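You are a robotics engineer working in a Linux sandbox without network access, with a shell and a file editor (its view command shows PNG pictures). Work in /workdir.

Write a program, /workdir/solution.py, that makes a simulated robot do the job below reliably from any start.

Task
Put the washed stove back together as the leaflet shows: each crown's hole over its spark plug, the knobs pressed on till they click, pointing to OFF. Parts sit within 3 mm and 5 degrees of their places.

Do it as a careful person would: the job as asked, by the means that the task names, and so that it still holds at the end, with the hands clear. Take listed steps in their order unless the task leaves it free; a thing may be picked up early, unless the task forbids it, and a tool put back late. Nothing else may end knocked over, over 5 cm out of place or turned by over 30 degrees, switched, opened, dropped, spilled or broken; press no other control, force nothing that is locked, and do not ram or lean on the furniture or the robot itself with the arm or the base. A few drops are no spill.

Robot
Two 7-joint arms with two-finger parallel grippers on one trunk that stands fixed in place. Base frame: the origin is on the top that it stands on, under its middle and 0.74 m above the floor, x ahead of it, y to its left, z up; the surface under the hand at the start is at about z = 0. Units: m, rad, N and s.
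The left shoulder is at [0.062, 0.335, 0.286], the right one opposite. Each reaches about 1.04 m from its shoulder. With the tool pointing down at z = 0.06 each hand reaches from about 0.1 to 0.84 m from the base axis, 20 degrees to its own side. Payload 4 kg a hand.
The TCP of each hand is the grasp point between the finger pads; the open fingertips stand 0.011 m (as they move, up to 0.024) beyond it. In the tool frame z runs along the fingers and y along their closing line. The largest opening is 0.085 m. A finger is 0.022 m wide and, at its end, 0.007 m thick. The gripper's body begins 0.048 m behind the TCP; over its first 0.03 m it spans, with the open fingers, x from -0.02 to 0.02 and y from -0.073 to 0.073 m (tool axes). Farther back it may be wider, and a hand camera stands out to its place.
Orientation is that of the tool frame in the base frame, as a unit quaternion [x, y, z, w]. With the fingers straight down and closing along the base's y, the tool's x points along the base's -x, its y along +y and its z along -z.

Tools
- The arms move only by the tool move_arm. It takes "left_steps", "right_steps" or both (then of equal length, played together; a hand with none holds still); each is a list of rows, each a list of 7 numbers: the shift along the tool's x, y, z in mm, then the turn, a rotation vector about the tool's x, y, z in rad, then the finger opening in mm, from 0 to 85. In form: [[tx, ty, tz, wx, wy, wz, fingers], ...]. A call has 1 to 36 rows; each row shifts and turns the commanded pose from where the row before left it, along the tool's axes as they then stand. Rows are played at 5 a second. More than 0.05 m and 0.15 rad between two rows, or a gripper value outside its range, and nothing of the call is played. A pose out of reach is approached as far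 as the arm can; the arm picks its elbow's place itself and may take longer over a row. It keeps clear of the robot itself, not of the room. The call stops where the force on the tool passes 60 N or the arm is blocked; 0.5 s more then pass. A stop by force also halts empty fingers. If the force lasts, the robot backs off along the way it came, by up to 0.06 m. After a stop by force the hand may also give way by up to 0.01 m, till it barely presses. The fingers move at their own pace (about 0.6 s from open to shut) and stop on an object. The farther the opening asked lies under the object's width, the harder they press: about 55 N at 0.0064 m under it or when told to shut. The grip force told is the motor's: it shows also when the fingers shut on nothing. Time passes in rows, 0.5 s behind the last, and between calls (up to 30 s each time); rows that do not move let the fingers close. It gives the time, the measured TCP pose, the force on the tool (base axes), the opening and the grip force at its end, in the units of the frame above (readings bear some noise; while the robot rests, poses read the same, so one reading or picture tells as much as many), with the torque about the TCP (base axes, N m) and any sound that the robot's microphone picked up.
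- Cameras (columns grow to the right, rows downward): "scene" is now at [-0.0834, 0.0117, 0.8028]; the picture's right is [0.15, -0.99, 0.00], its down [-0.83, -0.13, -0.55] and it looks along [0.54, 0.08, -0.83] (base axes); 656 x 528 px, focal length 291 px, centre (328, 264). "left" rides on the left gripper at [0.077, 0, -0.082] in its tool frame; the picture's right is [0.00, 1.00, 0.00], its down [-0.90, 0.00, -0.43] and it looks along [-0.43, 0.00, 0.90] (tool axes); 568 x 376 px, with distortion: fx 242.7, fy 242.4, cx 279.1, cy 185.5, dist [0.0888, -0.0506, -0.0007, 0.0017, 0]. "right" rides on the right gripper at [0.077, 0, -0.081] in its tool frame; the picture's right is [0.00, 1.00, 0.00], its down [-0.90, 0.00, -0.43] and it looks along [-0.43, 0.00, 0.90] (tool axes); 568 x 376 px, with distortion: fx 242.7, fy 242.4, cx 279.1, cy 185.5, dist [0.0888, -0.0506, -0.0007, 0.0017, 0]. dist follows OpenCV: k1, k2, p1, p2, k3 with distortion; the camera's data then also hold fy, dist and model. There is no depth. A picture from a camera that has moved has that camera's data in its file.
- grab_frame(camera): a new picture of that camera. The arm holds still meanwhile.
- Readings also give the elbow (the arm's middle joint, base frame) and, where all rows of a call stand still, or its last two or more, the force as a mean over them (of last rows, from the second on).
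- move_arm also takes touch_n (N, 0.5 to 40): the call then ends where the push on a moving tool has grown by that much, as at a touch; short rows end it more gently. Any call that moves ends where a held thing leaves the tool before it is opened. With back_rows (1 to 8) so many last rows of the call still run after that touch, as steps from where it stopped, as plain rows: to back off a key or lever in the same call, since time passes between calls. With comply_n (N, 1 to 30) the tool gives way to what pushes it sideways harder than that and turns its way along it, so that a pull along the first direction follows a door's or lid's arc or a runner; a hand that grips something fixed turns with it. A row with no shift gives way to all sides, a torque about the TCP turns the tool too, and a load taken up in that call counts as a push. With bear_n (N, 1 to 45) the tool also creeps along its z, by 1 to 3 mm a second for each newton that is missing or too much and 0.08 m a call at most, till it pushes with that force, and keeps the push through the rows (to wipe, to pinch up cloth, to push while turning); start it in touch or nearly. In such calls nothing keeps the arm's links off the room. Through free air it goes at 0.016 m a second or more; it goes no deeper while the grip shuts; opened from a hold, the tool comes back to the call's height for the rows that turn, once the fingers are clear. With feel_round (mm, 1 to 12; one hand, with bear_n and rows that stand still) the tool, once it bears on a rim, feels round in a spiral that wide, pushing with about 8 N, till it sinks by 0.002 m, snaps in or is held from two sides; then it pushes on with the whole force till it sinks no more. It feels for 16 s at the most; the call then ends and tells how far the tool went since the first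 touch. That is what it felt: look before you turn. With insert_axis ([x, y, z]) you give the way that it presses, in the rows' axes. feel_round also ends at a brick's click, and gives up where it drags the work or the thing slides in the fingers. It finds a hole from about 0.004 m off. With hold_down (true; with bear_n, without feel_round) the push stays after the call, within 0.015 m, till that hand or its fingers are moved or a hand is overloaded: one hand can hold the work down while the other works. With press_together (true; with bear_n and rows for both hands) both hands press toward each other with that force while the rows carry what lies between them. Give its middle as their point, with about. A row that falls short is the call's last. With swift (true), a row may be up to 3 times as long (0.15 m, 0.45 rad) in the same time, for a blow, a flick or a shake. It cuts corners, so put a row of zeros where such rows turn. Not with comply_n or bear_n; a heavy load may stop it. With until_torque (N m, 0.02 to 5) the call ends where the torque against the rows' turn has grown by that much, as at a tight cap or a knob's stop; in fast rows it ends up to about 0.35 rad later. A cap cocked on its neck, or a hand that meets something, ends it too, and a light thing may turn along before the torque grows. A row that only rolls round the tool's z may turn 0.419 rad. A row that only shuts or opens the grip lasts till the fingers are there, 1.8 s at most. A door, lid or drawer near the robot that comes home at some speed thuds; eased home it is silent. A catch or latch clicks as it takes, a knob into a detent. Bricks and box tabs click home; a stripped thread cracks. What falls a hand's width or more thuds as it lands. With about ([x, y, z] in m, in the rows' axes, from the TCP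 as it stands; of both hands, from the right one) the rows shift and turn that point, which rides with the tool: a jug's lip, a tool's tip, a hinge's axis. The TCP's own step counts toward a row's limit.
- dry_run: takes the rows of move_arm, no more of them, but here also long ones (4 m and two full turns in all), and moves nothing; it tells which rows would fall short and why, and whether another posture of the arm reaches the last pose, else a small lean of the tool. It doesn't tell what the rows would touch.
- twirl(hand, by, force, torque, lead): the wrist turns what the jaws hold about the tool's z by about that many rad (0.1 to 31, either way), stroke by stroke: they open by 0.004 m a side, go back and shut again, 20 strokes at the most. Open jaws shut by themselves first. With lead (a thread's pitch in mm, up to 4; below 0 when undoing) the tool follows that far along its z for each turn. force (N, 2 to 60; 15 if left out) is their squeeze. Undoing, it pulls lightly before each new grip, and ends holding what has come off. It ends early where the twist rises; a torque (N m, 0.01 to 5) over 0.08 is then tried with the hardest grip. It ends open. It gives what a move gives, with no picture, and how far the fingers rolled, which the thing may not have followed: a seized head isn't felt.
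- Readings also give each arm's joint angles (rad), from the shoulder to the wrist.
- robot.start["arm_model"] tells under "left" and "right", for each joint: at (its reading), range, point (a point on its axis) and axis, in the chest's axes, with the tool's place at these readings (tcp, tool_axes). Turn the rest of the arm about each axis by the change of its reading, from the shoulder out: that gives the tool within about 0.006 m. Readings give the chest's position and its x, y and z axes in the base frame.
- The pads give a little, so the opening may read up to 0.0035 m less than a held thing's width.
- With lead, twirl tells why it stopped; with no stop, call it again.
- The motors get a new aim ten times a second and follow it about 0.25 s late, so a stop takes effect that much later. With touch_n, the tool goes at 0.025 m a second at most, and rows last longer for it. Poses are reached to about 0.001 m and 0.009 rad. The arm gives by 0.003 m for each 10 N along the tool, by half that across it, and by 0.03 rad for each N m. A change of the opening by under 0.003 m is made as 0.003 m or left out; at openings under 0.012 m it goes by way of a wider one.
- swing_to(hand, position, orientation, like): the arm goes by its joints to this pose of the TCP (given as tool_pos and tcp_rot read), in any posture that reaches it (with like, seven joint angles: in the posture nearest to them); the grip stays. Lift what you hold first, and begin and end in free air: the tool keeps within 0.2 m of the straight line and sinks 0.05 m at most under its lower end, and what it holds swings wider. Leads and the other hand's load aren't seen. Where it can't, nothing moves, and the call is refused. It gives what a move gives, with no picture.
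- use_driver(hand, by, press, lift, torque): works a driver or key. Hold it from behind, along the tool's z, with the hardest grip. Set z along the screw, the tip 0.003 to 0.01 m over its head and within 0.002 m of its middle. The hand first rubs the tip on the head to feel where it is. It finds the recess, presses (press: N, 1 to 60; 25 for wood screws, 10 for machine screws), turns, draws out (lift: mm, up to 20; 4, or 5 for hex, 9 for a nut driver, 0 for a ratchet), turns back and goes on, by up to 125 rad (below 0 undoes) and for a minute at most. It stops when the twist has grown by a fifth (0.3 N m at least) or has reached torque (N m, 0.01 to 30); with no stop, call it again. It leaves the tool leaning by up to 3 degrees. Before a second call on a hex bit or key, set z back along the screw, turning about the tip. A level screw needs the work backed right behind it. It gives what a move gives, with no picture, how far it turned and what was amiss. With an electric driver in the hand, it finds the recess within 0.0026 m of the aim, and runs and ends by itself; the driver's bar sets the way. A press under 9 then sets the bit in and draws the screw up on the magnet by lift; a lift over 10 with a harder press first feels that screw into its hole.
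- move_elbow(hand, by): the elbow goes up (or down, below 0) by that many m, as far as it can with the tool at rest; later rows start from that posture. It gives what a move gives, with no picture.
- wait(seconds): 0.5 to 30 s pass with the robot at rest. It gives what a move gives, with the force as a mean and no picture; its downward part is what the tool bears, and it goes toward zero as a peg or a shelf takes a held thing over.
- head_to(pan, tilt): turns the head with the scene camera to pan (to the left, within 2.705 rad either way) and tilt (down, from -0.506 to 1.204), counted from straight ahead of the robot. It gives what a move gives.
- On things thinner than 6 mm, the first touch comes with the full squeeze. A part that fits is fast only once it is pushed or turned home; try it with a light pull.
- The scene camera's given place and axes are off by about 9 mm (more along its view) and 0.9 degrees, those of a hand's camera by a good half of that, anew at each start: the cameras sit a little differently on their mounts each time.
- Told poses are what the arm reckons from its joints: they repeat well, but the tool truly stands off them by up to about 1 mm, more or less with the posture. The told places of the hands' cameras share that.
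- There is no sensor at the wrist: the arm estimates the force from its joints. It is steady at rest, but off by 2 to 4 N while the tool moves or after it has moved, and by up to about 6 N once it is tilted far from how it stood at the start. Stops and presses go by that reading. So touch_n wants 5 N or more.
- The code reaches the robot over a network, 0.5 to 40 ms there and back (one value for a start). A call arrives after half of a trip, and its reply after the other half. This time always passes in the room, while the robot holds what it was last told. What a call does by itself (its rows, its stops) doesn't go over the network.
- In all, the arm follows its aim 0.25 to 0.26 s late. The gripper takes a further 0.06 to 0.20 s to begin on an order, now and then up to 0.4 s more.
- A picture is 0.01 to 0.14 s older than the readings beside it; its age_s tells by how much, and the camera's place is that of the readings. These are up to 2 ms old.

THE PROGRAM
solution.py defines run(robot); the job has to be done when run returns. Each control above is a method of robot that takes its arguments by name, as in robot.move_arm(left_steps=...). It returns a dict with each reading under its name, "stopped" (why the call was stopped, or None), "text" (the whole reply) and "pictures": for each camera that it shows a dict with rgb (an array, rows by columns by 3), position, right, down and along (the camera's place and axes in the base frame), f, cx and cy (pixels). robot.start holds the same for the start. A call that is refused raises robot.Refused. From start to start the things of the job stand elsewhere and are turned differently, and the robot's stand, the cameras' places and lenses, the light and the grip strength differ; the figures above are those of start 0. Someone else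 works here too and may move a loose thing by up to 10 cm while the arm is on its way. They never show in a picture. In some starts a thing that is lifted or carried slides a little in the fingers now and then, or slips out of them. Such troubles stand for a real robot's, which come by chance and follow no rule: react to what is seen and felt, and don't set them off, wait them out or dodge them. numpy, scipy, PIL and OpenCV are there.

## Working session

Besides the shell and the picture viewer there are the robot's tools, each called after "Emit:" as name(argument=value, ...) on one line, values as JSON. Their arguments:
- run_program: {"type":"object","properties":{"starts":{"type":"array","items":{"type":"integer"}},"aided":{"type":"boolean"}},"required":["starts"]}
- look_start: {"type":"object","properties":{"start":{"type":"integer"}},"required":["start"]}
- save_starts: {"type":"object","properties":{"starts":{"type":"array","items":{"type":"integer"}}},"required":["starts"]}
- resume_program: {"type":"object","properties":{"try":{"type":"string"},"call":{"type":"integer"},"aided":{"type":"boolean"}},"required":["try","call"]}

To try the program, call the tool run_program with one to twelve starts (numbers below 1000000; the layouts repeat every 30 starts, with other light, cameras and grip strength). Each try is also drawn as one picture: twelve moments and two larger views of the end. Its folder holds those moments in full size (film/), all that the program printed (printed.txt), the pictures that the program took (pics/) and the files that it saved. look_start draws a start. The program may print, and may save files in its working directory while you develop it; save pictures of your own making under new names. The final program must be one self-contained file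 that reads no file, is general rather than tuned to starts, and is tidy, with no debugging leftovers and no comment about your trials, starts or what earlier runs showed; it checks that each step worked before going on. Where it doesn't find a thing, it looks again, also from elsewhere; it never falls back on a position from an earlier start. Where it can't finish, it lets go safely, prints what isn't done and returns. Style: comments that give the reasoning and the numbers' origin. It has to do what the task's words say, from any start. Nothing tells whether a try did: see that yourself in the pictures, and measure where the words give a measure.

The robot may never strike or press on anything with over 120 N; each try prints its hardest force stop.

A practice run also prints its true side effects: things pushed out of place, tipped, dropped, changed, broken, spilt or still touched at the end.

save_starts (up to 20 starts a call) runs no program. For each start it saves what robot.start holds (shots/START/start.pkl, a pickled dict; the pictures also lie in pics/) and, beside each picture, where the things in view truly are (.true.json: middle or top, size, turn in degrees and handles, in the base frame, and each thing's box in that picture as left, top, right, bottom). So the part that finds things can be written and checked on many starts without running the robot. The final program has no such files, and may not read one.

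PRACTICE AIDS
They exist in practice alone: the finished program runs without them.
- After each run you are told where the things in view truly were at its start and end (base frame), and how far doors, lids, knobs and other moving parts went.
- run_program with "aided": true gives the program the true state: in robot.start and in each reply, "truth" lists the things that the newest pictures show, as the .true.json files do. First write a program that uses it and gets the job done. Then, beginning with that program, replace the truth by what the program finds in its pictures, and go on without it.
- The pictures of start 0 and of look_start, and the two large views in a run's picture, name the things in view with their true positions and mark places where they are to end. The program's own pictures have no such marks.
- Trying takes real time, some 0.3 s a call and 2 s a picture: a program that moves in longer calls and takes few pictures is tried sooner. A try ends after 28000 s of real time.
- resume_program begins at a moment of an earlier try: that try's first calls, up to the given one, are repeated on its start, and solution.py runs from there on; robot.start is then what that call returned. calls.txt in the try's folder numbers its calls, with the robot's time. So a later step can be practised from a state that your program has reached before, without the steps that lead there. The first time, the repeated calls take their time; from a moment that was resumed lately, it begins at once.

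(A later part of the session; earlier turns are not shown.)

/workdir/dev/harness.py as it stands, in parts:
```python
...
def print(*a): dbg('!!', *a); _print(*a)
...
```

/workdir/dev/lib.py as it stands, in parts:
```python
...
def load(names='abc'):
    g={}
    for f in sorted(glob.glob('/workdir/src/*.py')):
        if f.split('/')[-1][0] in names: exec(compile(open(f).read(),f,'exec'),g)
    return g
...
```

```bash
cd /workdir; cat src/i_job*; cat dev/harness.py; cat dev/lib.py; cat dev/mont.py
```

```text
# -------------------------------------------------------------------------------------- the job

LOOK, HOVER = 75.0, 35.0    # heights over a grasp for the first close look, and for the last
HEADROOM = 15.0
ATTEMPTS = 8                # for each part


class Job:
    def __init__(self, robot):
        self.robot = robot
        self.arms = [Arm(robot, "left", 1), Arm(robot, "right", -1)]
        self.arm = self.arms[0]     # the one at work; the other is at rest
        self.scene = None
        self.lost_at = None         # where a part was last known to be, while it is missing

    # -- getting about

    def travel(self, target, load=None):
        """Moves to a pose: straight if the way is free, else up, over and down."""
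        arm, terrain = self.arm, self.scene.terrain()
        points = np.vstack(hand_cloud(round(max(arm.width, arm.opening))))
        pace = {}
        if load is not None:
            points, pace = np.vstack([points, load]), dict(step=25, swing=0.1)
        way = [arm.tool, *arm.route([arm.tool, target], 12, 0.1)]
        lacking = np.array([HEADROOM - terrain.clearance(carry(tool, points), RAIL_HEIGHT)[1]
                            for tool in way])
        stops = [target]
        if lacking.max() > 0:
            height = max(tool[2, 3] + max(lack, 0) for tool, lack in zip(way, lacking))
            stops = [raised(end, height - end[2, 3]) for end in (arm.tool, target)] + stops
        arm.glide(*stops, **pace)

    def use(self, arm):
        if arm is not self.arm:
            self.travel(self.arm.rest)
            self.arm = arm
        arm.lift_elbow()

    def is_free(self, arm, tool, terrain):
        points = carry(tool, np.vstack(hand_cloud(OPEN)))
        return arm.strain(tool) < np.inf and terrain.clearance(points)[1] > HEADROOM

    def look_at(self, point, distance=320):
        """A view of a point by the arm that gets it most easily; None if neither does."""
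        terrain = self.scene.terrain()
        options = [(arm, arm.aimed(point, distance, lean_out, 0, roll)) for arm in self.arms
                   for lean_out in (0, -20) for roll in range(-90, 91, 30)]
        options = [(arm.strain(tool) + 3 * tilt(tool @ pose(axes=DOWN)) + (arm is not self.arm)
                    + np.linalg.norm(point - arm.shoulder) / 100, arm, tool)
                   for arm, tool in options if self.is_free(arm, tool, terrain)]
        if not options:
            return None
        _, arm, tool = min(options, key=lambda option: option[0])
        self.use(arm)
        arm.opening = OPEN
        self.travel(tool)
        return arm.look()

    # -- getting to know the stove and the cameras

    def first_sight(self):
        """The stove's rough pose: from the first pictures, or else from high over the table."""
        views = [View(self.robot.start["pictures"][arm.name], arm.tool, arm.width, np.eye(4))
                 for arm in self.arms]
        for arm in self.arms:
            arm.unwind()
        for fit in filter(None, map(find_stove, views)):
            return fit.pose
        for arm, bearing in itertools.product(self.arms, (-0.6, 0.1, -1.1)):
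            arm.glide(arm.tool_at([arm.side * bearing, 400, 340, 0, 0, 0]))
            fit = find_stove(arm.look())
            arm.glide(raised(arm.rest, 90))
            if fit:
                return fit.pose
        raise Setback("the stove isn't to be seen")

    def calibrate_camera(self, arm):
        """Looks at the bare stove from several sides; the camera's mount is off by up to 15 mm."""
        self.use(arm)
        terrain, middle, sights = self.scene.terrain(), carry(self.scene.stove, (-45, 5, 0)), []
        for angles in ((0, 0, 70), (-22, 0, 35), (0, 18, 0), (0, -18, 0), (-22, 0, -35), (0, 0, -70)):
            tool = arm.aimed(middle, 260, *angles)
            if self.is_free(arm, tool, terrain):
                self.travel(tool)
                view = arm.look()
                fit = find_stove(view)
                if fit:
                    sights.append((view, fit))
        if len(sights) < 3:
            raise Setback(f"the {arm.name} camera saw the stove too seldom")
        arm.mount_error, self.scene.stove = calibrate(sights)

    def prepare(self):
        self.scene = Scene(levelled(self.first_sight()))
        for arm in self.arms:
            self.calibrate_camera(arm)
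            for x in (60, -120):
                self.survey(carry(self.scene.stove, (x, arm.side * 380 + 15, -PLATE_HEIGHT)))

    # -- finding a part

    def survey(self, point):
        view = self.look_at(point)
        if view:
            self.scene.update(view, also_on_stove=self.lost_at is not None)

    def locate(self, kind):
        """The loose part of a kind to take next. If none is known, the whole table is searched."""
        stove = self.scene.stove
        points = [] if self.lost_at is None else [self.lost_at]
        points += [arm.shoulder * (1, 1, 0) + turn(Z * arm.side * bearing * DEG) @ X * 150
                   for arm in self.arms for bearing in (110, 35, -40)]
        points += [carry(stove, (x, y, -PLATE_HEIGHT)) for x, y in
                   ((-230, 0), (-100, -370), (80, -370), (-20, -600), (-100, 400), (80, 400), (0, 620))]
        points += [carry(stove, (-40, y, 0)) for y in (100, -80)]
        for point in points:
            if self.scene.known(kind):
                break
            self.survey(point)
        known = self.scene.known(kind)
        if not known:
            raise Setback("it isn't to be seen")
        self.lost_at = None
        # Of the knobs, the one on the left comes first, while its arm has all stems to choose from.
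        return max(known, key=lambda s: (s.pose[2, 3] > 45, s.pose[1, 3]))

    # -- taking it

    def choose(self, part, arms):
        """The plans for a part. If it is hard to bring it straight to its place, it may be put
        down between the stems and taken anew, in another grip or by the other arm."""
        scene, kind = self.scene, part.kind
        terrain = scene.terrain(but=part)
        goals = [Goal(at, place, 0) for place in scene.empty if place.kind is kind
                 for at in alike(scene.stove @ place.at, kind.period)]
        found = plans(arms, kind, part.pose, goals, terrain)
        if not found or (found[0].cost > 9 and part.pose[2, 3] < 45):
            stopovers = []
            for y in (66, -60):
                spot = scene.stove @ pose((-118, y, 0)) @ pose(axes=goals[0].place.at[:3, :3])
                onward = plans(self.arms, kind, spot, goals, terrain)
                stopovers += [Goal(at, None, 5 + plan.cost + np.linalg.norm(offset(at, spot)[3:]))
                              for plan in onward[:1] for at in alike(spot, 0)]
            found += plans(arms, kind, part.pose, stopovers, terrain) if stopovers else []
        if not found:
            raise Setback("no grip reaches it")
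        return sorted(found, key=lambda plan: plan.cost)

    def feasible(self, options):
        """The first of the plans that the arm itself finds within reach."""
        for plan in options[:4] + options[4::5][:8]:
            take, give = plan.start @ plan.hold.tool, plan.goal.pose @ plan.hold.tool
            top = give[2, 3] + 70
            if self.arm.can_reach(raised(take, HOVER), take, raised(take, top - take[2, 3]),
                                  raised(give, 70), give):
                return plan
        return options[0]

    def pick_up(self, kind):
        """Takes a part. It is looked at twice on the way down, since it may have been moved."""
        scene, part = self.scene, self.locate(kind)
        self.lost_at = part.pose[:3, 3]
        plan = self.choose(part, self.arms)[0]
        self.use(plan.arm)
        arm = self.arm
        arm.opening = OPEN
        self.travel(raised(plan.start @ plan.hold.tool, LOOK))
        views = [arm.look()]
        part = self.find_again(views[0], part)
        part = part._replace(pose=measure(kind, [scene.around(views[0], part.pose)], part.pose).pose)
        scene.loose = [part if s.view is part.view and apart(s.pose, part.pose) < 10 else s
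                       for s in scene.loose]
        plan = self.feasible(self.choose(part, [arm]))
        arm.opening = plan.hold.width + SPARE
        self.travel(raised(plan.start @ plan.hold.tool, HOVER))
        views.append(arm.look())
        if confirm(scene.around(views[1], part.pose), kind, part.pose).score < 0.4:
            scene.update(views[1])
            raise Setback("it isn't where it was")
        fit = measure(kind, [scene.around(view, part.pose) for view in views], plan.start)
        if fit.score < 0.5 or np.linalg.norm(offset(fit.pose, plan.start) / MISSED) > 1.5:
            scene.update(views[1])
            raise Setback("the two looks at it disagree")
        take = fit.pose @ plan.hold.tool
        if arm.feel([raised(take, HOVER - 5), take], 5, 10):
            if arm.tool[2, 3] > take[2, 3] + 4:
                raise Setback("the fingers met something on the way down")
            arm.glide(raised(arm.tool, fingertip(plan.hold.width) - fingertip(arm.opening) + 1))
        arm.grip(0)
        if abs(arm.width - plan.hold.width) > 3:
            arm.grip(plan.hold.width + SPARE)
            raise Setback("the fingers didn't close on it rightly")
        scene.forget(part)
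        self.lost_at = None
        return plan._replace(start=fit.pose)

    def find_again(self, view, part):
        self.scene.update(view, also_on_stove=part.pose[2, 3] > 45)
        for sighting in self.scene.loose:
            if sighting.kind is part.kind and sighting.view.told is view.told \
                    and apart(sighting.pose, part.pose) < 30:
                return sighting
        self.scene.forget(part)
        raise Setback("it isn't where it was")

    # -- putting it in its place

    def in_hand(self, view, kind, held):
        """The held part's pose in the tool frame. It can only have slid along the pads."""
        expected = view.tool @ held
        pads = carry(view.tool, Z * 17) - expected[:3, 3]
        belief = firmness((3, 0.7, 3), (1.5, 5, 1.5), view.tool[:3, :3], pads)
        fit = Fit(kind.shape, [view], expected, belief, reaches=(4, 3, 2, 2) if kind.rough else
                  (8, 6, 4, 3, 2, 2))
        return fit

    def set_down(self, kind, plan):
        """Lowers the held part onto its goal until it touches, and lets go if it sits there."""
        arm, scene, goal = self.arm, self.scene, plan.goal
        held, on_stove = inverse(plan.hold.tool), inverse(scene.stove) @ goal.pose
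        self.travel(raised(goal.pose, kind.hover) @ plan.hold.tool,
                    carry(held, np.vstack(kind.shape.solids)))
        for _ in range(6):
            view = arm.look()
            if arm.width < plan.hold.width / 2:
                raise Setback("it slipped out of the fingers")
            at = self.in_hand(view, kind, held).pose
            held = inverse(view.tool) @ at
            target = scene.see_stove(view, (kind.shape.solids, at)).pose @ on_stove
            above = raised(target, kind.hover) @ inverse(held)
            if np.linalg.norm(offset(above, arm.tool) / MISSED) < 1:
                arm.clicked = False
                arm.feel([above, raised(above, -kind.hover - 8)], 2, 8)
                if (arm.tool @ held)[2, 3] - target[2, 3] < (4 if kind is KNOB else 2.5):
                    break
            arm.glide(above, step=10)
        else:
            raise Setback("it doesn't go into its place")
        if kind is KNOB and goal.place:
            for force in (30, 45):
                if not arm.clicked:
                    arm.press(force)
        at = arm.tool @ held
        arm.grip(plan.hold.width + SPARE)
        arm.glide(raised(arm.tool, 50), step=20)
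        return at

    def install(self, kind):
        for _ in range(ATTEMPTS):
            plan = None
            try:
                plan = self.pick_up(kind)
                at = self.set_down(kind, plan)
                view = self.arm.look()
                if plan.goal.place:
                    self.scene.fill(plan.goal.place)
                    return True
                self.scene.loose.append(Sighting(kind, at, 1.0, view))
            except Setback as setback:
                print(f"{kind.name}: {setback}")
                self.withdraw(kind, plan)
        return False

    def withdraw(self, kind, plan):
        """Gets the hand empty and clear after a setback."""
        arm = self.arm
        if plan and arm.opening == 0:
            self.lost_at = arm.tool[:3, 3] * (1, 1, 0)
            if arm.width > plan.hold.width / 2:
                back = plan.start @ plan.hold.tool
                self.travel(raised(back, 30), carry(inverse(plan.hold.tool), np.vstack(kind.shape.solids)))
                arm.feel([raised(back, -8)], 2, 8)
                arm.grip(plan.hold.width + SPARE)
                self.lost_at = plan.start[:3, 3]
        try:
            arm.glide(raised(arm.tool, 50), step=20)
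        except Setback:
            arm.unwind()

    def run(self):
        self.prepare()
        while self.scene.empty:
            if not self.install(self.scene.empty[0].kind):
                break
        self.travel(self.arm.rest)
        print("not done:", [place.kind.name for place in self.scene.empty])


def run(robot):
    Job(robot).run()


# ======================= DEV HARNESS =======================
import pickle as _pk, sys as _sys, time as _time, traceback as _tb
np.set_printoptions(suppress=True, linewidth=200, precision=1)
_LOG = []
_REC = []
def dbg(*a):
    _LOG.append(' '.join(str(x) for x in a))
def _p6(at):
    return f"[{at[0,3]:.1f} {at[1,3]:.1f} {at[2,3]:.1f} h{heading(at)/DEG:.1f} t{tilt(at)/DEG:.1f}]"
def _o6(a, b):
    o = offset(a, b); return f"({o[0]:.1f} {o[1]:.1f} {o[2]:.1f} | {o[3]/DEG:.1f} {o[4]/DEG:.1f} {o[5]/DEG:.1f})"
class _Spy:
    def __init__(s, robot):
        s.r = robot; s.start = robot.start; s.Refused = robot.Refused; s.n = 0; s.truth = robot.start.get('truth') or []; s.t = 0
        _REC.append(('start', {}, {k: v for k, v in robot.start.items()}))
    def __getattr__(s, name):
        def call(**k):
            s.n += 1
            try: r = getattr(s.r, name)(**k)
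            except s.Refused as e:
                dbg(f'#{s.n} {name} REFUSED {e}'); _REC.append((name, k, str(e))); raise
            slim = {kk: v for kk, v in r.items() if kk != 'pictures'}
            slim['pictures'] = {c: {a: b for a, b in p.items() if a != 'rgb'} for c, p in (r.get('pictures') or {}).items()}
            _REC.append((name, k, slim))
            s.t = r.get('t', s.t)
            if name == 'grab_frame':
                s.truth = r.get('truth') or []; dbg(f'#{s.n} pic {k["camera"]}')
            elif name == 'dry_run':
                if 'fall short' in r['text']: dbg(f'#{s.n} dry', r['text'][:260])
            else:
                h = k.get('hand') or ('left' if 'left_steps' in k else 'right')
                extra = [l[:150] for l in r['text'].split('\n') if not l.startswith(('t:', 'left_', 'right_', 'chest', 'head'))]
                opt = {a: b for a, b in k.items() if a in ('touch_n', 'bear_n', 'feel_round', 'by')}
                dbg(f"#{s.n} {name[:9]} {h[0]} t{r['t']} n{len(k.get(h+'_steps', []))}", opt or '', np.array(r[h+'_tool_pos'])*1000, 'F', r[h+'_contact_force'], 'w', round(r[h+'_gripper_width']*1000, 1), 'q', np.degrees(r[h+'_joint angles']).round().astype(int).tolist(), extra or '')
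            return r
        return call
def _tr(kind, at=None):
    T = [t for t in _SPY.truth if t['name'].replace('stove ', '') == kind.name or (kind is STOVE and t['name'] == 'table stove')]
    if not T: return ''
    if at is not None: T.sort(key=lambda t: np.hypot(*(np.array(t['centre'][:2])*1000-at[:2, 3])))
    t = T[0]; yaw = t['yaw'] + (90 if kind in (KNOB, STOVE) else 45 if 'trivet' in kind.name else 0)
    if at is None: return f"TRUE {np.array(t['centre'])*1000} h{yaw} t{t['tilt']}"
    mid = carry(at, (-31.1, 12.7, -19.7) if kind is STOVE else Z*kind.height/2)
    return f"ERR {mid-np.array(t['centre'])*1000} dh {wrap(heading(at)-yaw*DEG, kind.period or 1e-9)/DEG:.1f} tilt {tilt(at)/DEG:.1f}/{t['tilt']}"
def _wrap(owner, name, after):
    f = owner[name] if isinstance(owner, dict) else getattr(owner, name)
    def g(*a, **k):
        r = f(*a, **k)
        try: after(r, *a, **k)
        except Exception: dbg('LOGERR', _tb.format_exc()[-300:])
        return r
    if isinstance(owner, dict): owner[name] = g
    else: setattr(owner, name, g)
_wrap(globals(), 'calibrate', lambda r, sights: dbg('  CALIB n', len(sights), [round(f.score, 2) for _, f in sights], _o6(r[0], np.eye(4)), _p6(r[1]), _tr(STOVE, r[1]), [_o6(v.told@r[0]@inverse(v.pose)@f.pose, r[1]) for v, f in sights]))
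_wrap(globals(), 'measure', lambda r, kind, views, start: dbg('  MEASURE', kind.name, len(views), _p6(r.pose), f's{r.score:.2f} n{r.count}', _tr(kind, r.pose)))
_wrap(Scene, 'update', lambda r, s, view, **k: dbg('  LOOSE', '; '.join(f"{'*' if x.view.told is view.told else ''}{x.kind.name} {x.pose[:3,3].round().astype(int).tolist()} {x.score:.2f}" for x in s.loose)))
_wrap(Scene, 'see_stove', lambda r, s, view, *a: dbg('  STOVE', _o6(r.pose, s.stove), f's{r.score:.2f} n{r.count}'))
_wrap(Job, 'in_hand', lambda r, s, view, kind, held: dbg('  INHAND', kind.name, _o6(inverse(view.tool)@r.pose, held), f's{r.score:.2f} n{r.count}', _tr(kind, r.pose)))
_pl = lambda p: f"c{p.cost:.1f} {p.arm.name} pitch {p.hold.pitch} w{p.hold.width} roll {p.arm.stance(p.start@p.hold.tool)[5]/DEG:.0f}->{p.arm.stance(p.goal.pose@p.hold.tool)[5]/DEG:.0f} goal {_p6(p.goal.pose)} {'' if p.goal.place else 'STOPOVER'}"
_wrap(Job, 'choose', lambda r, s, part, arms: dbg('  PLAN', part.kind.name, len(r), _pl(r[0])))
_wrap(Job, 'feasible', lambda r, s, o: r is o[0] or dbg('  OTHER PLAN', _pl(r)))
_wrap(Job, 'set_down', lambda r, s, kind, plan: dbg('  SET', kind.name, _o6(r, plan.goal.pose), 'click', s.arm.clicked))
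def _filled(r, s, place): dbg('  FILLED', place.kind.name, _tr(place.kind, s.stove@place.at))
_wrap(Scene, 'fill', _filled)
_install = Job.install
def _inst(s, kind):
    dbg('=====', kind.name, f't{_SPY.t}'); return _install(s, kind)
Job.install = _inst
_print = print
def print(*a): dbg('!!', *a); _print(*a)
_run = run
def run(robot):
    global _SPY
    _SPY = _Spy(robot)
    try: _run(_SPY)
    except Exception: dbg(_tb.format_exc()); _print(_tb.format_exc()[-600:])
    finally:
        if not hasattr(robot, 'offline'):
            open('log.txt', 'w').write('\n'.join(_LOG)+'\n'); _pk.dump(_REC, open('rec.pkl', 'wb'))
import sys,json,pickle,glob,time,numpy as np,cv2
def load(names='abc'):
    g={}
    for f in sorted(glob.glob('/workdir/src/*.py')):
        if f.split('/')[-1][0] in names: exec(compile(open(f).read(),f,'exec'),g)
    return g
def loadpic(f):
    d=json.load(open(f[:-4]+'.json')); d['rgb']=cv2.imread(f)[...,::-1].copy(); return d
def mount(G,h):
    d=pickle.load(open('/workdir/shots/0/start.pkl','rb')); p=d['pictures'][h]
    from scipy.spatial.transform import Rotation as R
    T=G['pose'](np.array(d[h+'_tool_pos'])*1000,R.from_quat(d[h+'_tcp_rot']).as_matrix())
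    u,_,v=np.linalg.svd(np.array([p[k] for k in('right','down','along')]).T)
    return G['inverse'](T)@G['pose'](np.array(p['position'])*1000,u@v)
def old(G,run,n,h,w=85):
    c=pickle.load(open('/workdir/dev/corr0.pkl','rb'))[h]; p=loadpic(f'/workdir/runs/{run:03d}_start0/pics/{n:03d}_{h}.png')
    u,_,v=np.linalg.svd(np.array([p[k] for k in('right','down','along')]).T)
    tool=G['pose'](np.array(p['position'])*1000,u@v)@G['inverse'](mount(G,h))
    v=G['View'](p,tool,w,G['pose'](c[:3]*1000,G['turn'](c[3:6]))); v.name=f'{run}/{n}'; return v
def draw(G,v,items=(),sc=2,crop=None,mask=True,gamma=0.7,size=None):
    im=(255*(v.colour[...,::-1]/255)**gamma).astype(np.uint8)
    if crop is not None:
        c=v.project(np.array(crop[0],float)); r=crop[1]*v.focal[0]/max(20,((crop[0]-v.pose[:3,3])@v.pose[:3,2])); S=size or 400; sc=S/2/r; o=c-r; W=H=S
    else: o=np.zeros(2); H,W=int(im.shape[0]*sc),int(im.shape[1]*sc)
    M=np.array([[sc,0,-o[0]*sc],[0,sc,-o[1]*sc]]); im=cv2.warpAffine(im,M,(W,H),flags=cv2.INTER_CUBIC)
    if mask:
        m=cv2.warpAffine(v.hidden*255,M,(W,H))>127; cs,_=cv2.findContours(m.astype(np.uint8),cv2.RETR_LIST,cv2.CHAIN_APPROX_NONE); cv2.drawContours(im,cs,-1,(255,120,0),1)
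    for sh,at in items:
        P,px,n,g=v.edges(sh,at); f,c=v.steps(sh.mix[P],px,n,2)
        for u,ff,cc in zip(px,f,c):
            cv2.circle(im,tuple(((u-o)*sc).round().astype(int).tolist()),1,(0,255,0) if abs(ff+.35)<1 and cc>.06 else (0,0,255),-1)
    im=im[::-1,::-1].copy(); cv2.putText(im,getattr(v,'name',''),(3,14),0,.5,(0,255,255)); return im
def sheet(ims,cols,out='/workdir/m.png'):
    h=max(i.shape[0] for i in ims);w=max(i.shape[1] for i in ims)
    ims=[cv2.copyMakeBorder(i,0,h-i.shape[0],0,w-i.shape[1],0) for i in ims]
    while len(ims)%cols: ims.append(np.zeros_like(ims[0]))
    cv2.imwrite(out,np.vstack([np.hstack(ims[i:i+cols]) for i in range(0,len(ims),cols)]))
import sys,cv2,numpy as np
# usage: mont.py out cols scale rot files...
out,cols,sc,rot=sys.argv[1],int(sys.argv[2]),float(sys.argv[3]),int(sys.argv[4])
ims=[]
for f in sys.argv[5:]:
    im=cv2.imread(f)
    if rot: im=im[::-1,::-1].copy()
    im=cv2.resize(im,None,fx=sc,fy=sc,interpolation=cv2.INTER_CUBIC if sc>1 else cv2.INTER_AREA)
    cv2.putText(im,f.split('/')[-1][:-4],(4,14),0,0.5,(0,0,255),1)
    ims.append(im)
h=max(i.shape[0] for i in ims);w=max(i.shape[1] for i in ims)
ims=[cv2.copyMakeBorder(i,0,h-i.shape[0],0,w-i.shape[1],0) for i in ims]
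while len(ims)%cols: ims.append(np.zeros_like(ims[0]))
cv2.imwrite(out,np.vstack([np.hstack(ims[i:i+cols]) for i in range(0,len(ims),cols)]))
```

```bash
cd /workdir; ls runs/008_start0 | head; wc runs/008_start*/log.txt; grep -v '^#' runs/008_start0/log.txt | cut -c1-260
```

```text
calls.txt
film
film.png
pics
printed.txt
solution.pywc: 'runs/008_start*/log.txt': No such file or directory
grep: runs/008_start0/log.txt: No such file or directory
```

```bash
cd /workdir; sed -i "s/if not hasattr(robot, 'offline'):/if getattr(robot, 'offline', None) is not True:/" dev/harness.py; for s in 0 17 19; do echo == $s; cat runs/008_start$s/printed.txt | cut -c1-200 | head -20; wc -l runs/008_start$s/calls.txt; tail -1 runs/008_start$s/calls.txt; done; awk '$1>=205 && $1<=262' runs/008_start0/calls.txt | tr '\n' ';'; ls runs/008_start0/pics | grep -c true; cat runs/008_start0/pics/011_left.json
```

```text
== 0
medium crown: it isn't where it was
knob: the right arm fell short
knob: it doesn't go into its place
knob: it doesn't go into its place
knob: it doesn't go into its place
knob: it doesn't go into its place
knob: it doesn't go into its place
le "solution.py", line 1391, in withdraw
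    self.travel(raised(back, 30), carry(inverse(plan.hold.tool), np.vstack(kind.shape.solids)))
    ~~~~~~~~~~~^^^^^^^^^^^^^^^^^^^^^^^^^^^^^^^^^^^^^^^^^^^^^^^^^^^^^^^^^^^^^^^^^^^^^^^^^^^^^^^^
  File "solution.py", line 1151, in travel
    arm.glide(*stops, **pace)
    ~~~~~~~~~^^^^^^^^^^^^^^^^
  File "solution.py", line 865, in glide
    reply = self.play(self.route([self.tool, *stops], step, swing) + [stops[-1]])
  File "solution.py", line 858, in play
    raise Setback("it slipped out of the fingers")
<run_path>.Setback: it slipped out of the fingers

352 runs/008_start0/calls.txt
352 556.3 s move_arm
== 17
large crown: the two looks at it disagree
knob: the left arm fell short
knob: no grip reaches it
knob: no grip reaches it
knob: no grip reaches it
knob: no grip reaches it
knob: no grip reaches it
knob: no grip reaches it
not done: ['knob', 'knob', 'knob']
214 runs/008_start17/calls.txt
214 377.3 s move_arm
== 19
large crown: it isn't where it was
knob: the left arm fell short
knob: the right arm fell short
knob: the left arm fell short
knob: the left arm fell short
knob: the left arm fell short
knob: the left arm fell short
knob: the left arm fell short
not done: ['knob', 'knob', 'knob']
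255 runs/008_start19/calls.txt
255 472.0 s move_arm
205 360.7 s move_arm;206 363.2 s move_arm;207 364.9 s move_arm;208 366.3 s move_arm;209 367.6 s move_arm;210 370.4 s move_arm;211 370.4 s grab_frame;212 370.8 s dry_run;213 371.8 s move_arm;214 371.8 s grab_frame;215 374.2 s move_arm;216 375.5 s move_arm;217 381.3 s move_arm;218 381.3 s grab_frame;219 382.2 s move_arm;220 382.3 s grab_frame;221 384.3 s move_arm;222 385.2 s move_arm;223 385.2 s grab_frame;224 387.0 s move_arm;225 387.9 s move_arm;226 388.0 s grab_frame;227 389.8 s move_arm;228 390.7 s move_arm;229 390.7 s grab_frame;230 392.5 s move_arm;231 393.5 s move_arm;232 393.5 s grab_frame;233 395.3 s move_arm;234 396.3 s move_arm;235 401.8 s move_arm;236 405.8 s move_arm;237 407.0 s move_arm;238 408.3 s move_arm;239 409.9 s move_arm;240 409.9 s grab_frame;241 410.4 s dry_run;242 411.9 s move_arm;243 411.9 s grab_frame;244 414.1 s move_arm;245 415.6 s move_arm;246 421.0 s move_arm;247 421.0 s grab_frame;248 422.0 s move_arm;249 422.0 s grab_frame;250 423.5 s move_arm;251 424.4 s move_arm;252 424.4 s grab_frame;253 426.1 s move_arm;254 427.1 s move_arm;255 427.1 s grab_frame;256 428.6 s move_arm;257 429.5 s move_arm;258 429.6 s grab_frame;259 431.2 s move_arm;260 432.2 s move_arm;261 432.2 s grab_frame;262 433.6 s move_arm;0
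{"position": [0.3876, 0.1331, 0.3222], "right": [-0.1446, -0.9658, 0.2154], "down": [-0.9782, 0.1723, 0.116], "along": [-0.1492, -0.1939, -0.9696], "f": 242.7, "cx": 279.1, "cy": 185.5, "fy": 242.4, "dist": [0.0888, -0.0506, -0.0007, 0.0017, 0], "model": "radial", "age_s": 0.023}
```

View /workdir/runs/008_start19/film.png

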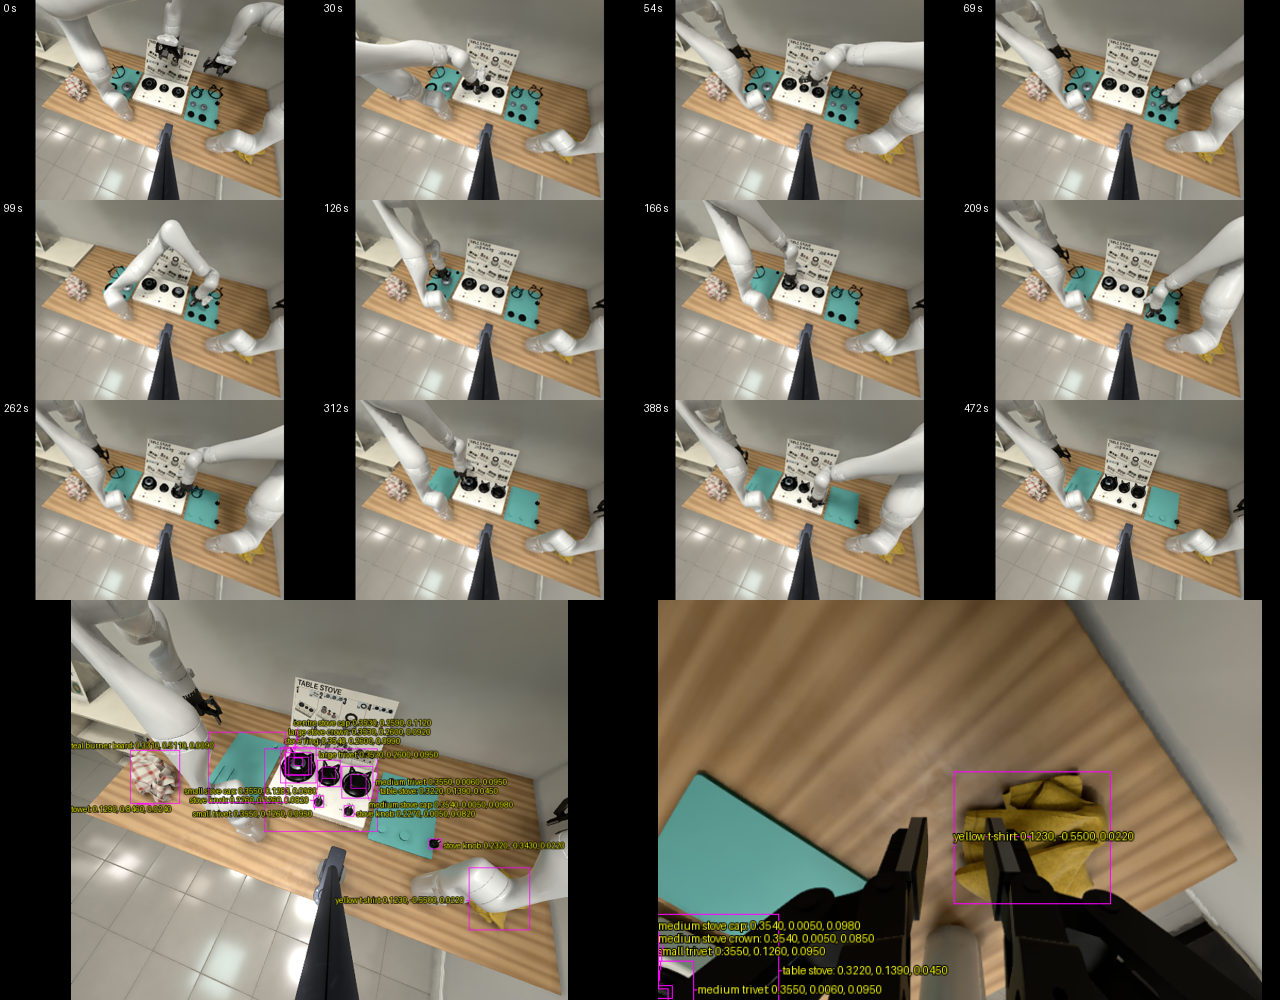

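```bash
cd /workdir; awk '$1>=183 && $1<=210' runs/008_start0/calls.txt | tr '\n' ';'; echo; awk '$1>=178 && $1<=255' runs/008_start19/calls.txt | tr '\n' ';'; python3 - <<'E'
import json,glob
for f in sorted(glob.glob('/workdir/runs/008_start0/pics/*.json'))[-48:-28]:
    d=json.load(open(f)); print(f[-16:],d['position'],d['along'])
E
```

```text
183 315.1 s dry_run;184 316.6 s move_arm;185 316.6 s grab_frame;186 318.8 s move_arm;187 320.1 s move_arm;188 327.9 s move_arm;189 329.0 s move_arm;190 329.1 s grab_frame;191 333.6 s move_arm;192 334.7 s move_arm;193 336.0 s move_arm;194 336.1 s grab_frame;195 341.1 s move_arm;196 346.6 s move_arm;197 346.6 s grab_frame;198 346.8 s dry_run;199 348.3 s move_arm;200 348.3 s grab_frame;201 350.9 s move_arm;202 352.2 s move_arm;203 356.1 s move_arm;204 356.2 s grab_frame;205 360.7 s move_arm;206 363.2 s move_arm;207 364.9 s move_arm;208 366.3 s move_arm;209 367.6 s move_arm;210 370.4 s move_arm;
178 297.4 s grab_frame;179 299.8 s move_arm;180 301.1 s move_arm;181 306.5 s move_arm;182 306.5 s grab_frame;183 312.3 s move_arm;184 313.6 s move_arm;185 315.0 s move_arm;186 315.0 s grab_frame;187 317.6 s move_arm;188 317.6 s grab_frame;189 317.9 s dry_run;190 319.3 s move_arm;191 319.3 s grab_frame;192 321.7 s move_arm;193 323.0 s move_arm;194 329.4 s move_arm;195 329.4 s grab_frame;196 334.0 s move_arm;197 335.2 s move_arm;198 336.5 s move_arm;199 336.5 s grab_frame;200 337.9 s move_arm;201 337.9 s grab_frame;202 338.1 s dry_run;203 339.6 s move_arm;204 339.6 s grab_frame;205 341.9 s move_arm;206 343.3 s move_arm;207 345.2 s move_arm;208 345.2 s grab_frame;209 348.8 s move_arm;210 350.1 s move_arm;211 350.2 s grab_frame;212 354.5 s move_arm;213 357.0 s move_arm;214 359.6 s move_arm;215 361.1 s move_arm;216 362.4 s move_arm;217 363.7 s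 move_arm;218 367.4 s move_arm;219 369.8 s move_arm;220 369.8 s grab_frame;221 370.3 s dry_run;222 371.7 s move_arm;223 371.8 s grab_frame;224 374.1 s move_arm;225 375.4 s move_arm;226 381.1 s move_arm;227 381.1 s grab_frame;228 385.8 s move_arm;229 388.3 s move_arm;230 390.8 s move_arm;231 392.6 s move_arm;232 393.9 s move_arm;233 395.2 s move_arm;234 399.4 s move_arm;235 410.2 s move_arm;236 411.9 s move_arm;237 413.6 s move_arm;238 419.8 s swing_to;239 426.2 s move_arm;240 426.9 s move_arm;241 427.6 s move_arm;242 432.5 s swing_to;243 438.9 s move_arm;244 439.6 s move_arm;245 440.4 s move_arm;246 445.6 s swing_to;247 452.0 s move_arm;248 452.7 s move_arm;249 453.4 s move_arm;250 458.0 s swing_to;251 464.4 s move_arm;252 465.1 s move_arm;253 466.0 s move_arm;254 470.7 s swing_to;255 472.0 s move_arm;cs/212_left.json [0.4192, 0.19, 0.2634] [-0.3056, 0.298, -0.9043]
cs/214_left.json [0.1923, 0.4835, 0.1229] [-0.2429, -0.8829, -0.4018]
cs/217_left.json [0.1876, 0.4841, 0.0829] [-0.2259, -0.8798, -0.4182]
cs/223_left.json [0.2485, 0.0305, 0.1424] [0.2256, 0.8828, -0.412]
cs/228_left.json [0.2489, 0.0296, 0.1656] [0.2133, 0.8785, -0.4275]
s/231_right.json [0.2975, 0.2226, 0.2541] [-0.108, -0.421, -0.9006]
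s/234_right.json [0.2971, 0.2183, 0.2167] [-0.1033, -0.4149, -0.904]
s/239_right.json [0.3487, -0.039, 0.2151] [-0.4292, -0.0109, -0.9032]
s/246_right.json [0.3578, -0.3826, 0.1747] [-0.6572, -0.1102, -0.7456]
s/249_right.json [0.3548, -0.3939, 0.1344] [-0.6638, -0.0307, -0.7473]
s/254_right.json [0.2701, 0.0574, 0.1891] [0.0085, -0.6635, -0.7481]
s/256_right.json [0.2703, 0.0596, 0.1838] [0.0099, -0.7119, -0.7023]
s/259_right.json [0.2704, 0.0625, 0.1846] [0.0153, -0.7115, -0.7025]
s/262_right.json [0.2686, 0.0638, 0.1837] [0.0223, -0.7209, -0.6927]
s/265_right.json [0.2695, 0.0638, 0.1832] [0.0163, -0.721, -0.6928]
s/268_right.json [0.2675, 0.0638, 0.1825] [0.0234, -0.7268, -0.6864]
s/277_right.json [0.4148, -0.371, 0.1976] [-0.4022, -0.1759, -0.8985]
s/280_right.json [0.4132, -0.3736, 0.1593] [-0.3944, -0.1652, -0.904]
s/285_right.json [0.3491, -0.0396, 0.2141] [-0.4307, -0.0071, -0.9025]
s/287_right.json [0.3488, -0.0469, 0.2109] [-0.4502, 0.0335, -0.8923]
```

```bash
cd /workdir; cat > solution.py <<'E'
import numpy as np
def run(robot):
    def show(tag, r):
        print('---', tag); print('\n'.join(l for l in r['text'].split('\n') if not l.startswith(('left_', 'chest', 'head')))); print('stopped', r['stopped'])
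    show('start', robot.start)
    from scipy.spatial.transform import Rotation as R
    def down(r): return (np.array([0,0,-1.0]) @ R.from_quat(r['right_tcp_rot']).as_matrix())
    r = robot.start
    r = robot.move_arm(right_steps=[[0]*6+[0]]*10, bear_n=30, insert_axis=down(r).tolist()); show('press30', r)
    r = robot.move_arm(right_steps=[[0]*6+[0]]*10, bear_n=45, insert_axis=down(r).tolist()); show('press45', r)
    r = robot.move_arm(right_steps=[[0]*6+[27]]*2); show('open', r)
    r = robot.move_arm(right_steps=[[*(-20*down(r)).tolist(),0,0,0,27]]*2+[[0]*6+[27]]); show('up 40', r)
    r = robot.move_arm(right_steps=[[0]*6+[27]]*2); show('still', r)
    robot.grab_frame(camera='right')
E
echo
```

```text
(no output)
```

Emit:
resume_program(try="008_start19", call=228, aided=true)

```text
start 19: the program ran to its end; ended at 395 s after 6 calls; force stops 0; side effects: none; picture: runs/009_start19/film.png
truly, at the start (base frame, m): table stove middle [0.322, 0.139, 0.045], turned -90.0 degrees; stove ring middle [0.23, 0.576, 0.019], turned -90.0 degrees; large stove crown middle [0.286, 0.444, 0.027], turned -15.0 degrees; centre stove cap middle [0.466, 0.427, 0.018], turned -90.0 degrees; large trivet middle [0.409, 0.616, 0.037], turned 3.0 degrees; small stove crown middle [0.315, -0.14, 0.019], turned -110.0 degrees; small stove cap middle [0.225, -0.14, 0.018], turned -90.0 degrees; small trivet middle [0.435, -0.15, 0.037], turned -105.0 degrees; medium stove crown middle [0.315, -0.225, 0.02], turned 60.0 degrees; medium stove cap middle [0.225, -0.23, 0.018], turned -90.0 degrees; medium trivet middle [0.493, -0.304, 0.035], turned -180.0 degrees; stove knob middle [0.191, 0.435, 0.022], turned -65.0 degrees; stove knob middle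 [0.393, -0.332, 0.022], turned -72.0 degrees; stove knob middle [0.232, -0.343, 0.022], turned -135.0 degrees; teal trivet board middle [0.335, -0.22, 0.009], turned -90.0 degrees; stove leaflet middle [0.58, 0.158, 0.133], turned -90.0 degrees
truly, at the end (base frame, m): table stove middle [0.322, 0.139, 0.045], turned -90.0 degrees; stove ring middle [0.354, 0.26, 0.099], turned -166.0 degrees; large stove crown middle [0.353, 0.26, 0.092], turned -50.0 degrees; centre stove cap middle [0.353, 0.259, 0.112], turned -90.0 degrees; large trivet middle [0.353, 0.26, 0.095], turned -90.0 degrees; small stove crown middle [0.355, 0.127, 0.084], turned 41.0 degrees; small stove cap middle [0.355, 0.128, 0.096], turned -120.0 degrees; small trivet middle [0.355, 0.126, 0.095], turned -90.0 degrees; medium stove crown middle [0.354, 0.005, 0.085], turned -19.0 degrees; medium stove cap middle [0.354, 0.005, 0.098], turned -75.0 degrees; medium trivet middle [0.355, 0.006, 0.095], turned -180.0 degrees; stove knob middle [0.226, 0.126, 0.082], turned -90.0 degrees; stove knob middle [0.227, 0.005, 0.082], turned -90.0 degrees; stove knob middle [0.232, -0.343, 0.022], turned -135.0 degrees; teal burner board middle [0.331, 0.511, 0.009], turned -90.0 degrees; teal trivet board middle [0.335, -0.22, 0.009], turned -90.0 degrees
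lies on the row's line, as far along as the tool got
stopped stopped in row 20 (right hand): the force on the tool changed by as much as was asked; the commanded pose now lies on the row's line, as far along as the tool got
--- press30
t: 388.4
right_tool_pos: [0.2271, 0.0062, 0.1041]
right_tcp_rot: [1.0, -0.001, 0.003, 0.0]
right_contact_force: [-4.4, -6.9, 29.5]
right_mean force: [-4.19, -6.37, 27.04]
right_wrist_torque: [-0.1, -0.1, 0.01]
right_gripper_width: 0.0128
right_finger_force: 51.7
right_joint angles: [0.956, 0.468, -0.206, 2.033, 0.161, 0.653, -1.272]
right_elbow: [0.173, -0.1789, 0.662]
right joints allow a turn about the tool's z of: [2.793, -5.411]
stopped None
--- press45
t: 391.0
right_tool_pos: [0.2269, 0.0055, 0.103]
right_tcp_rot: [1.0, -0.002, 0.003, 0.001]
right_contact_force: [-5.8, -9.5, 43.4]
right_mean force: [-5.6, -10.15, 43.63]
right_wrist_torque: [-0.06, -0.07, 0.04]
right_gripper_width: 0.0128
right_finger_force: 52.1
right_joint angles: [0.96, 0.469, -0.204, 2.033, 0.162, 0.653, -1.274]
right_elbow: [0.1731, -0.178, 0.6621]
right joints allow a turn about the tool's z of: [2.793, -5.411]
heard: snap
stopped None
--- open
t: 392.5
right_tool_pos: [0.2268, 0.0055, 0.1029]
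right_tcp_rot: [1.0, -0.002, 0.003, 0.002]
right_contact_force: [-1.1, 0.1, 1.3]
right_mean force: [-1.29, 0.19, 1.65]
right_wrist_torque: [0.21, -0.25, 0.02]
right_gripper_width: 0.0272
right_finger_force: 0.1
right_joint angles: [0.962, 0.469, -0.202, 2.033, 0.162, 0.653, -1.274]
right_elbow: [0.1731, -0.178, 0.6621]
right joints allow a turn about the tool's z of: [2.793, -5.411]
stopped None
--- up 40
t: 393.6
right_tool_pos: [0.2267, 0.0054, 0.1247]
right_tcp_rot: [1.0, -0.001, 0.003, 0.001]
right_contact_force: [-2.0, 1.0, 0.9]
right_wrist_torque: [0.01, -0.27, -0.08]
right_gripper_width: 0.0272
right_finger_force: 0.1
right_joint angles: [0.951, 0.424, -0.215, 2.009, 0.145, 0.721, -1.258]
right_elbow: [0.1641, -0.1931, 0.67]
right joints allow a turn about the tool's z of: [2.793, -5.411]
stopped None
--- still
t: 394.5
right_tool_pos: [0.2267, 0.0052, 0.1244]
right_tcp_rot: [1.0, -0.002, 0.003, 0.002]
right_contact_force: [-2.0, 1.0, 1.0]
right_mean force: [-1.76, 1.0, 0.94]
right_wrist_torque: [0.04, -0.26, -0.07]
right_gripper_width: 0.0272
right_finger_force: 0.0
right_joint angles: [0.951, 0.426, -0.215, 2.009, 0.145, 0.721, -1.258]
right_elbow: [0.1649, -0.1929, 0.67]
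right joints allow a turn about the tool's z of: [2.793, -5.411]
stopped None
```

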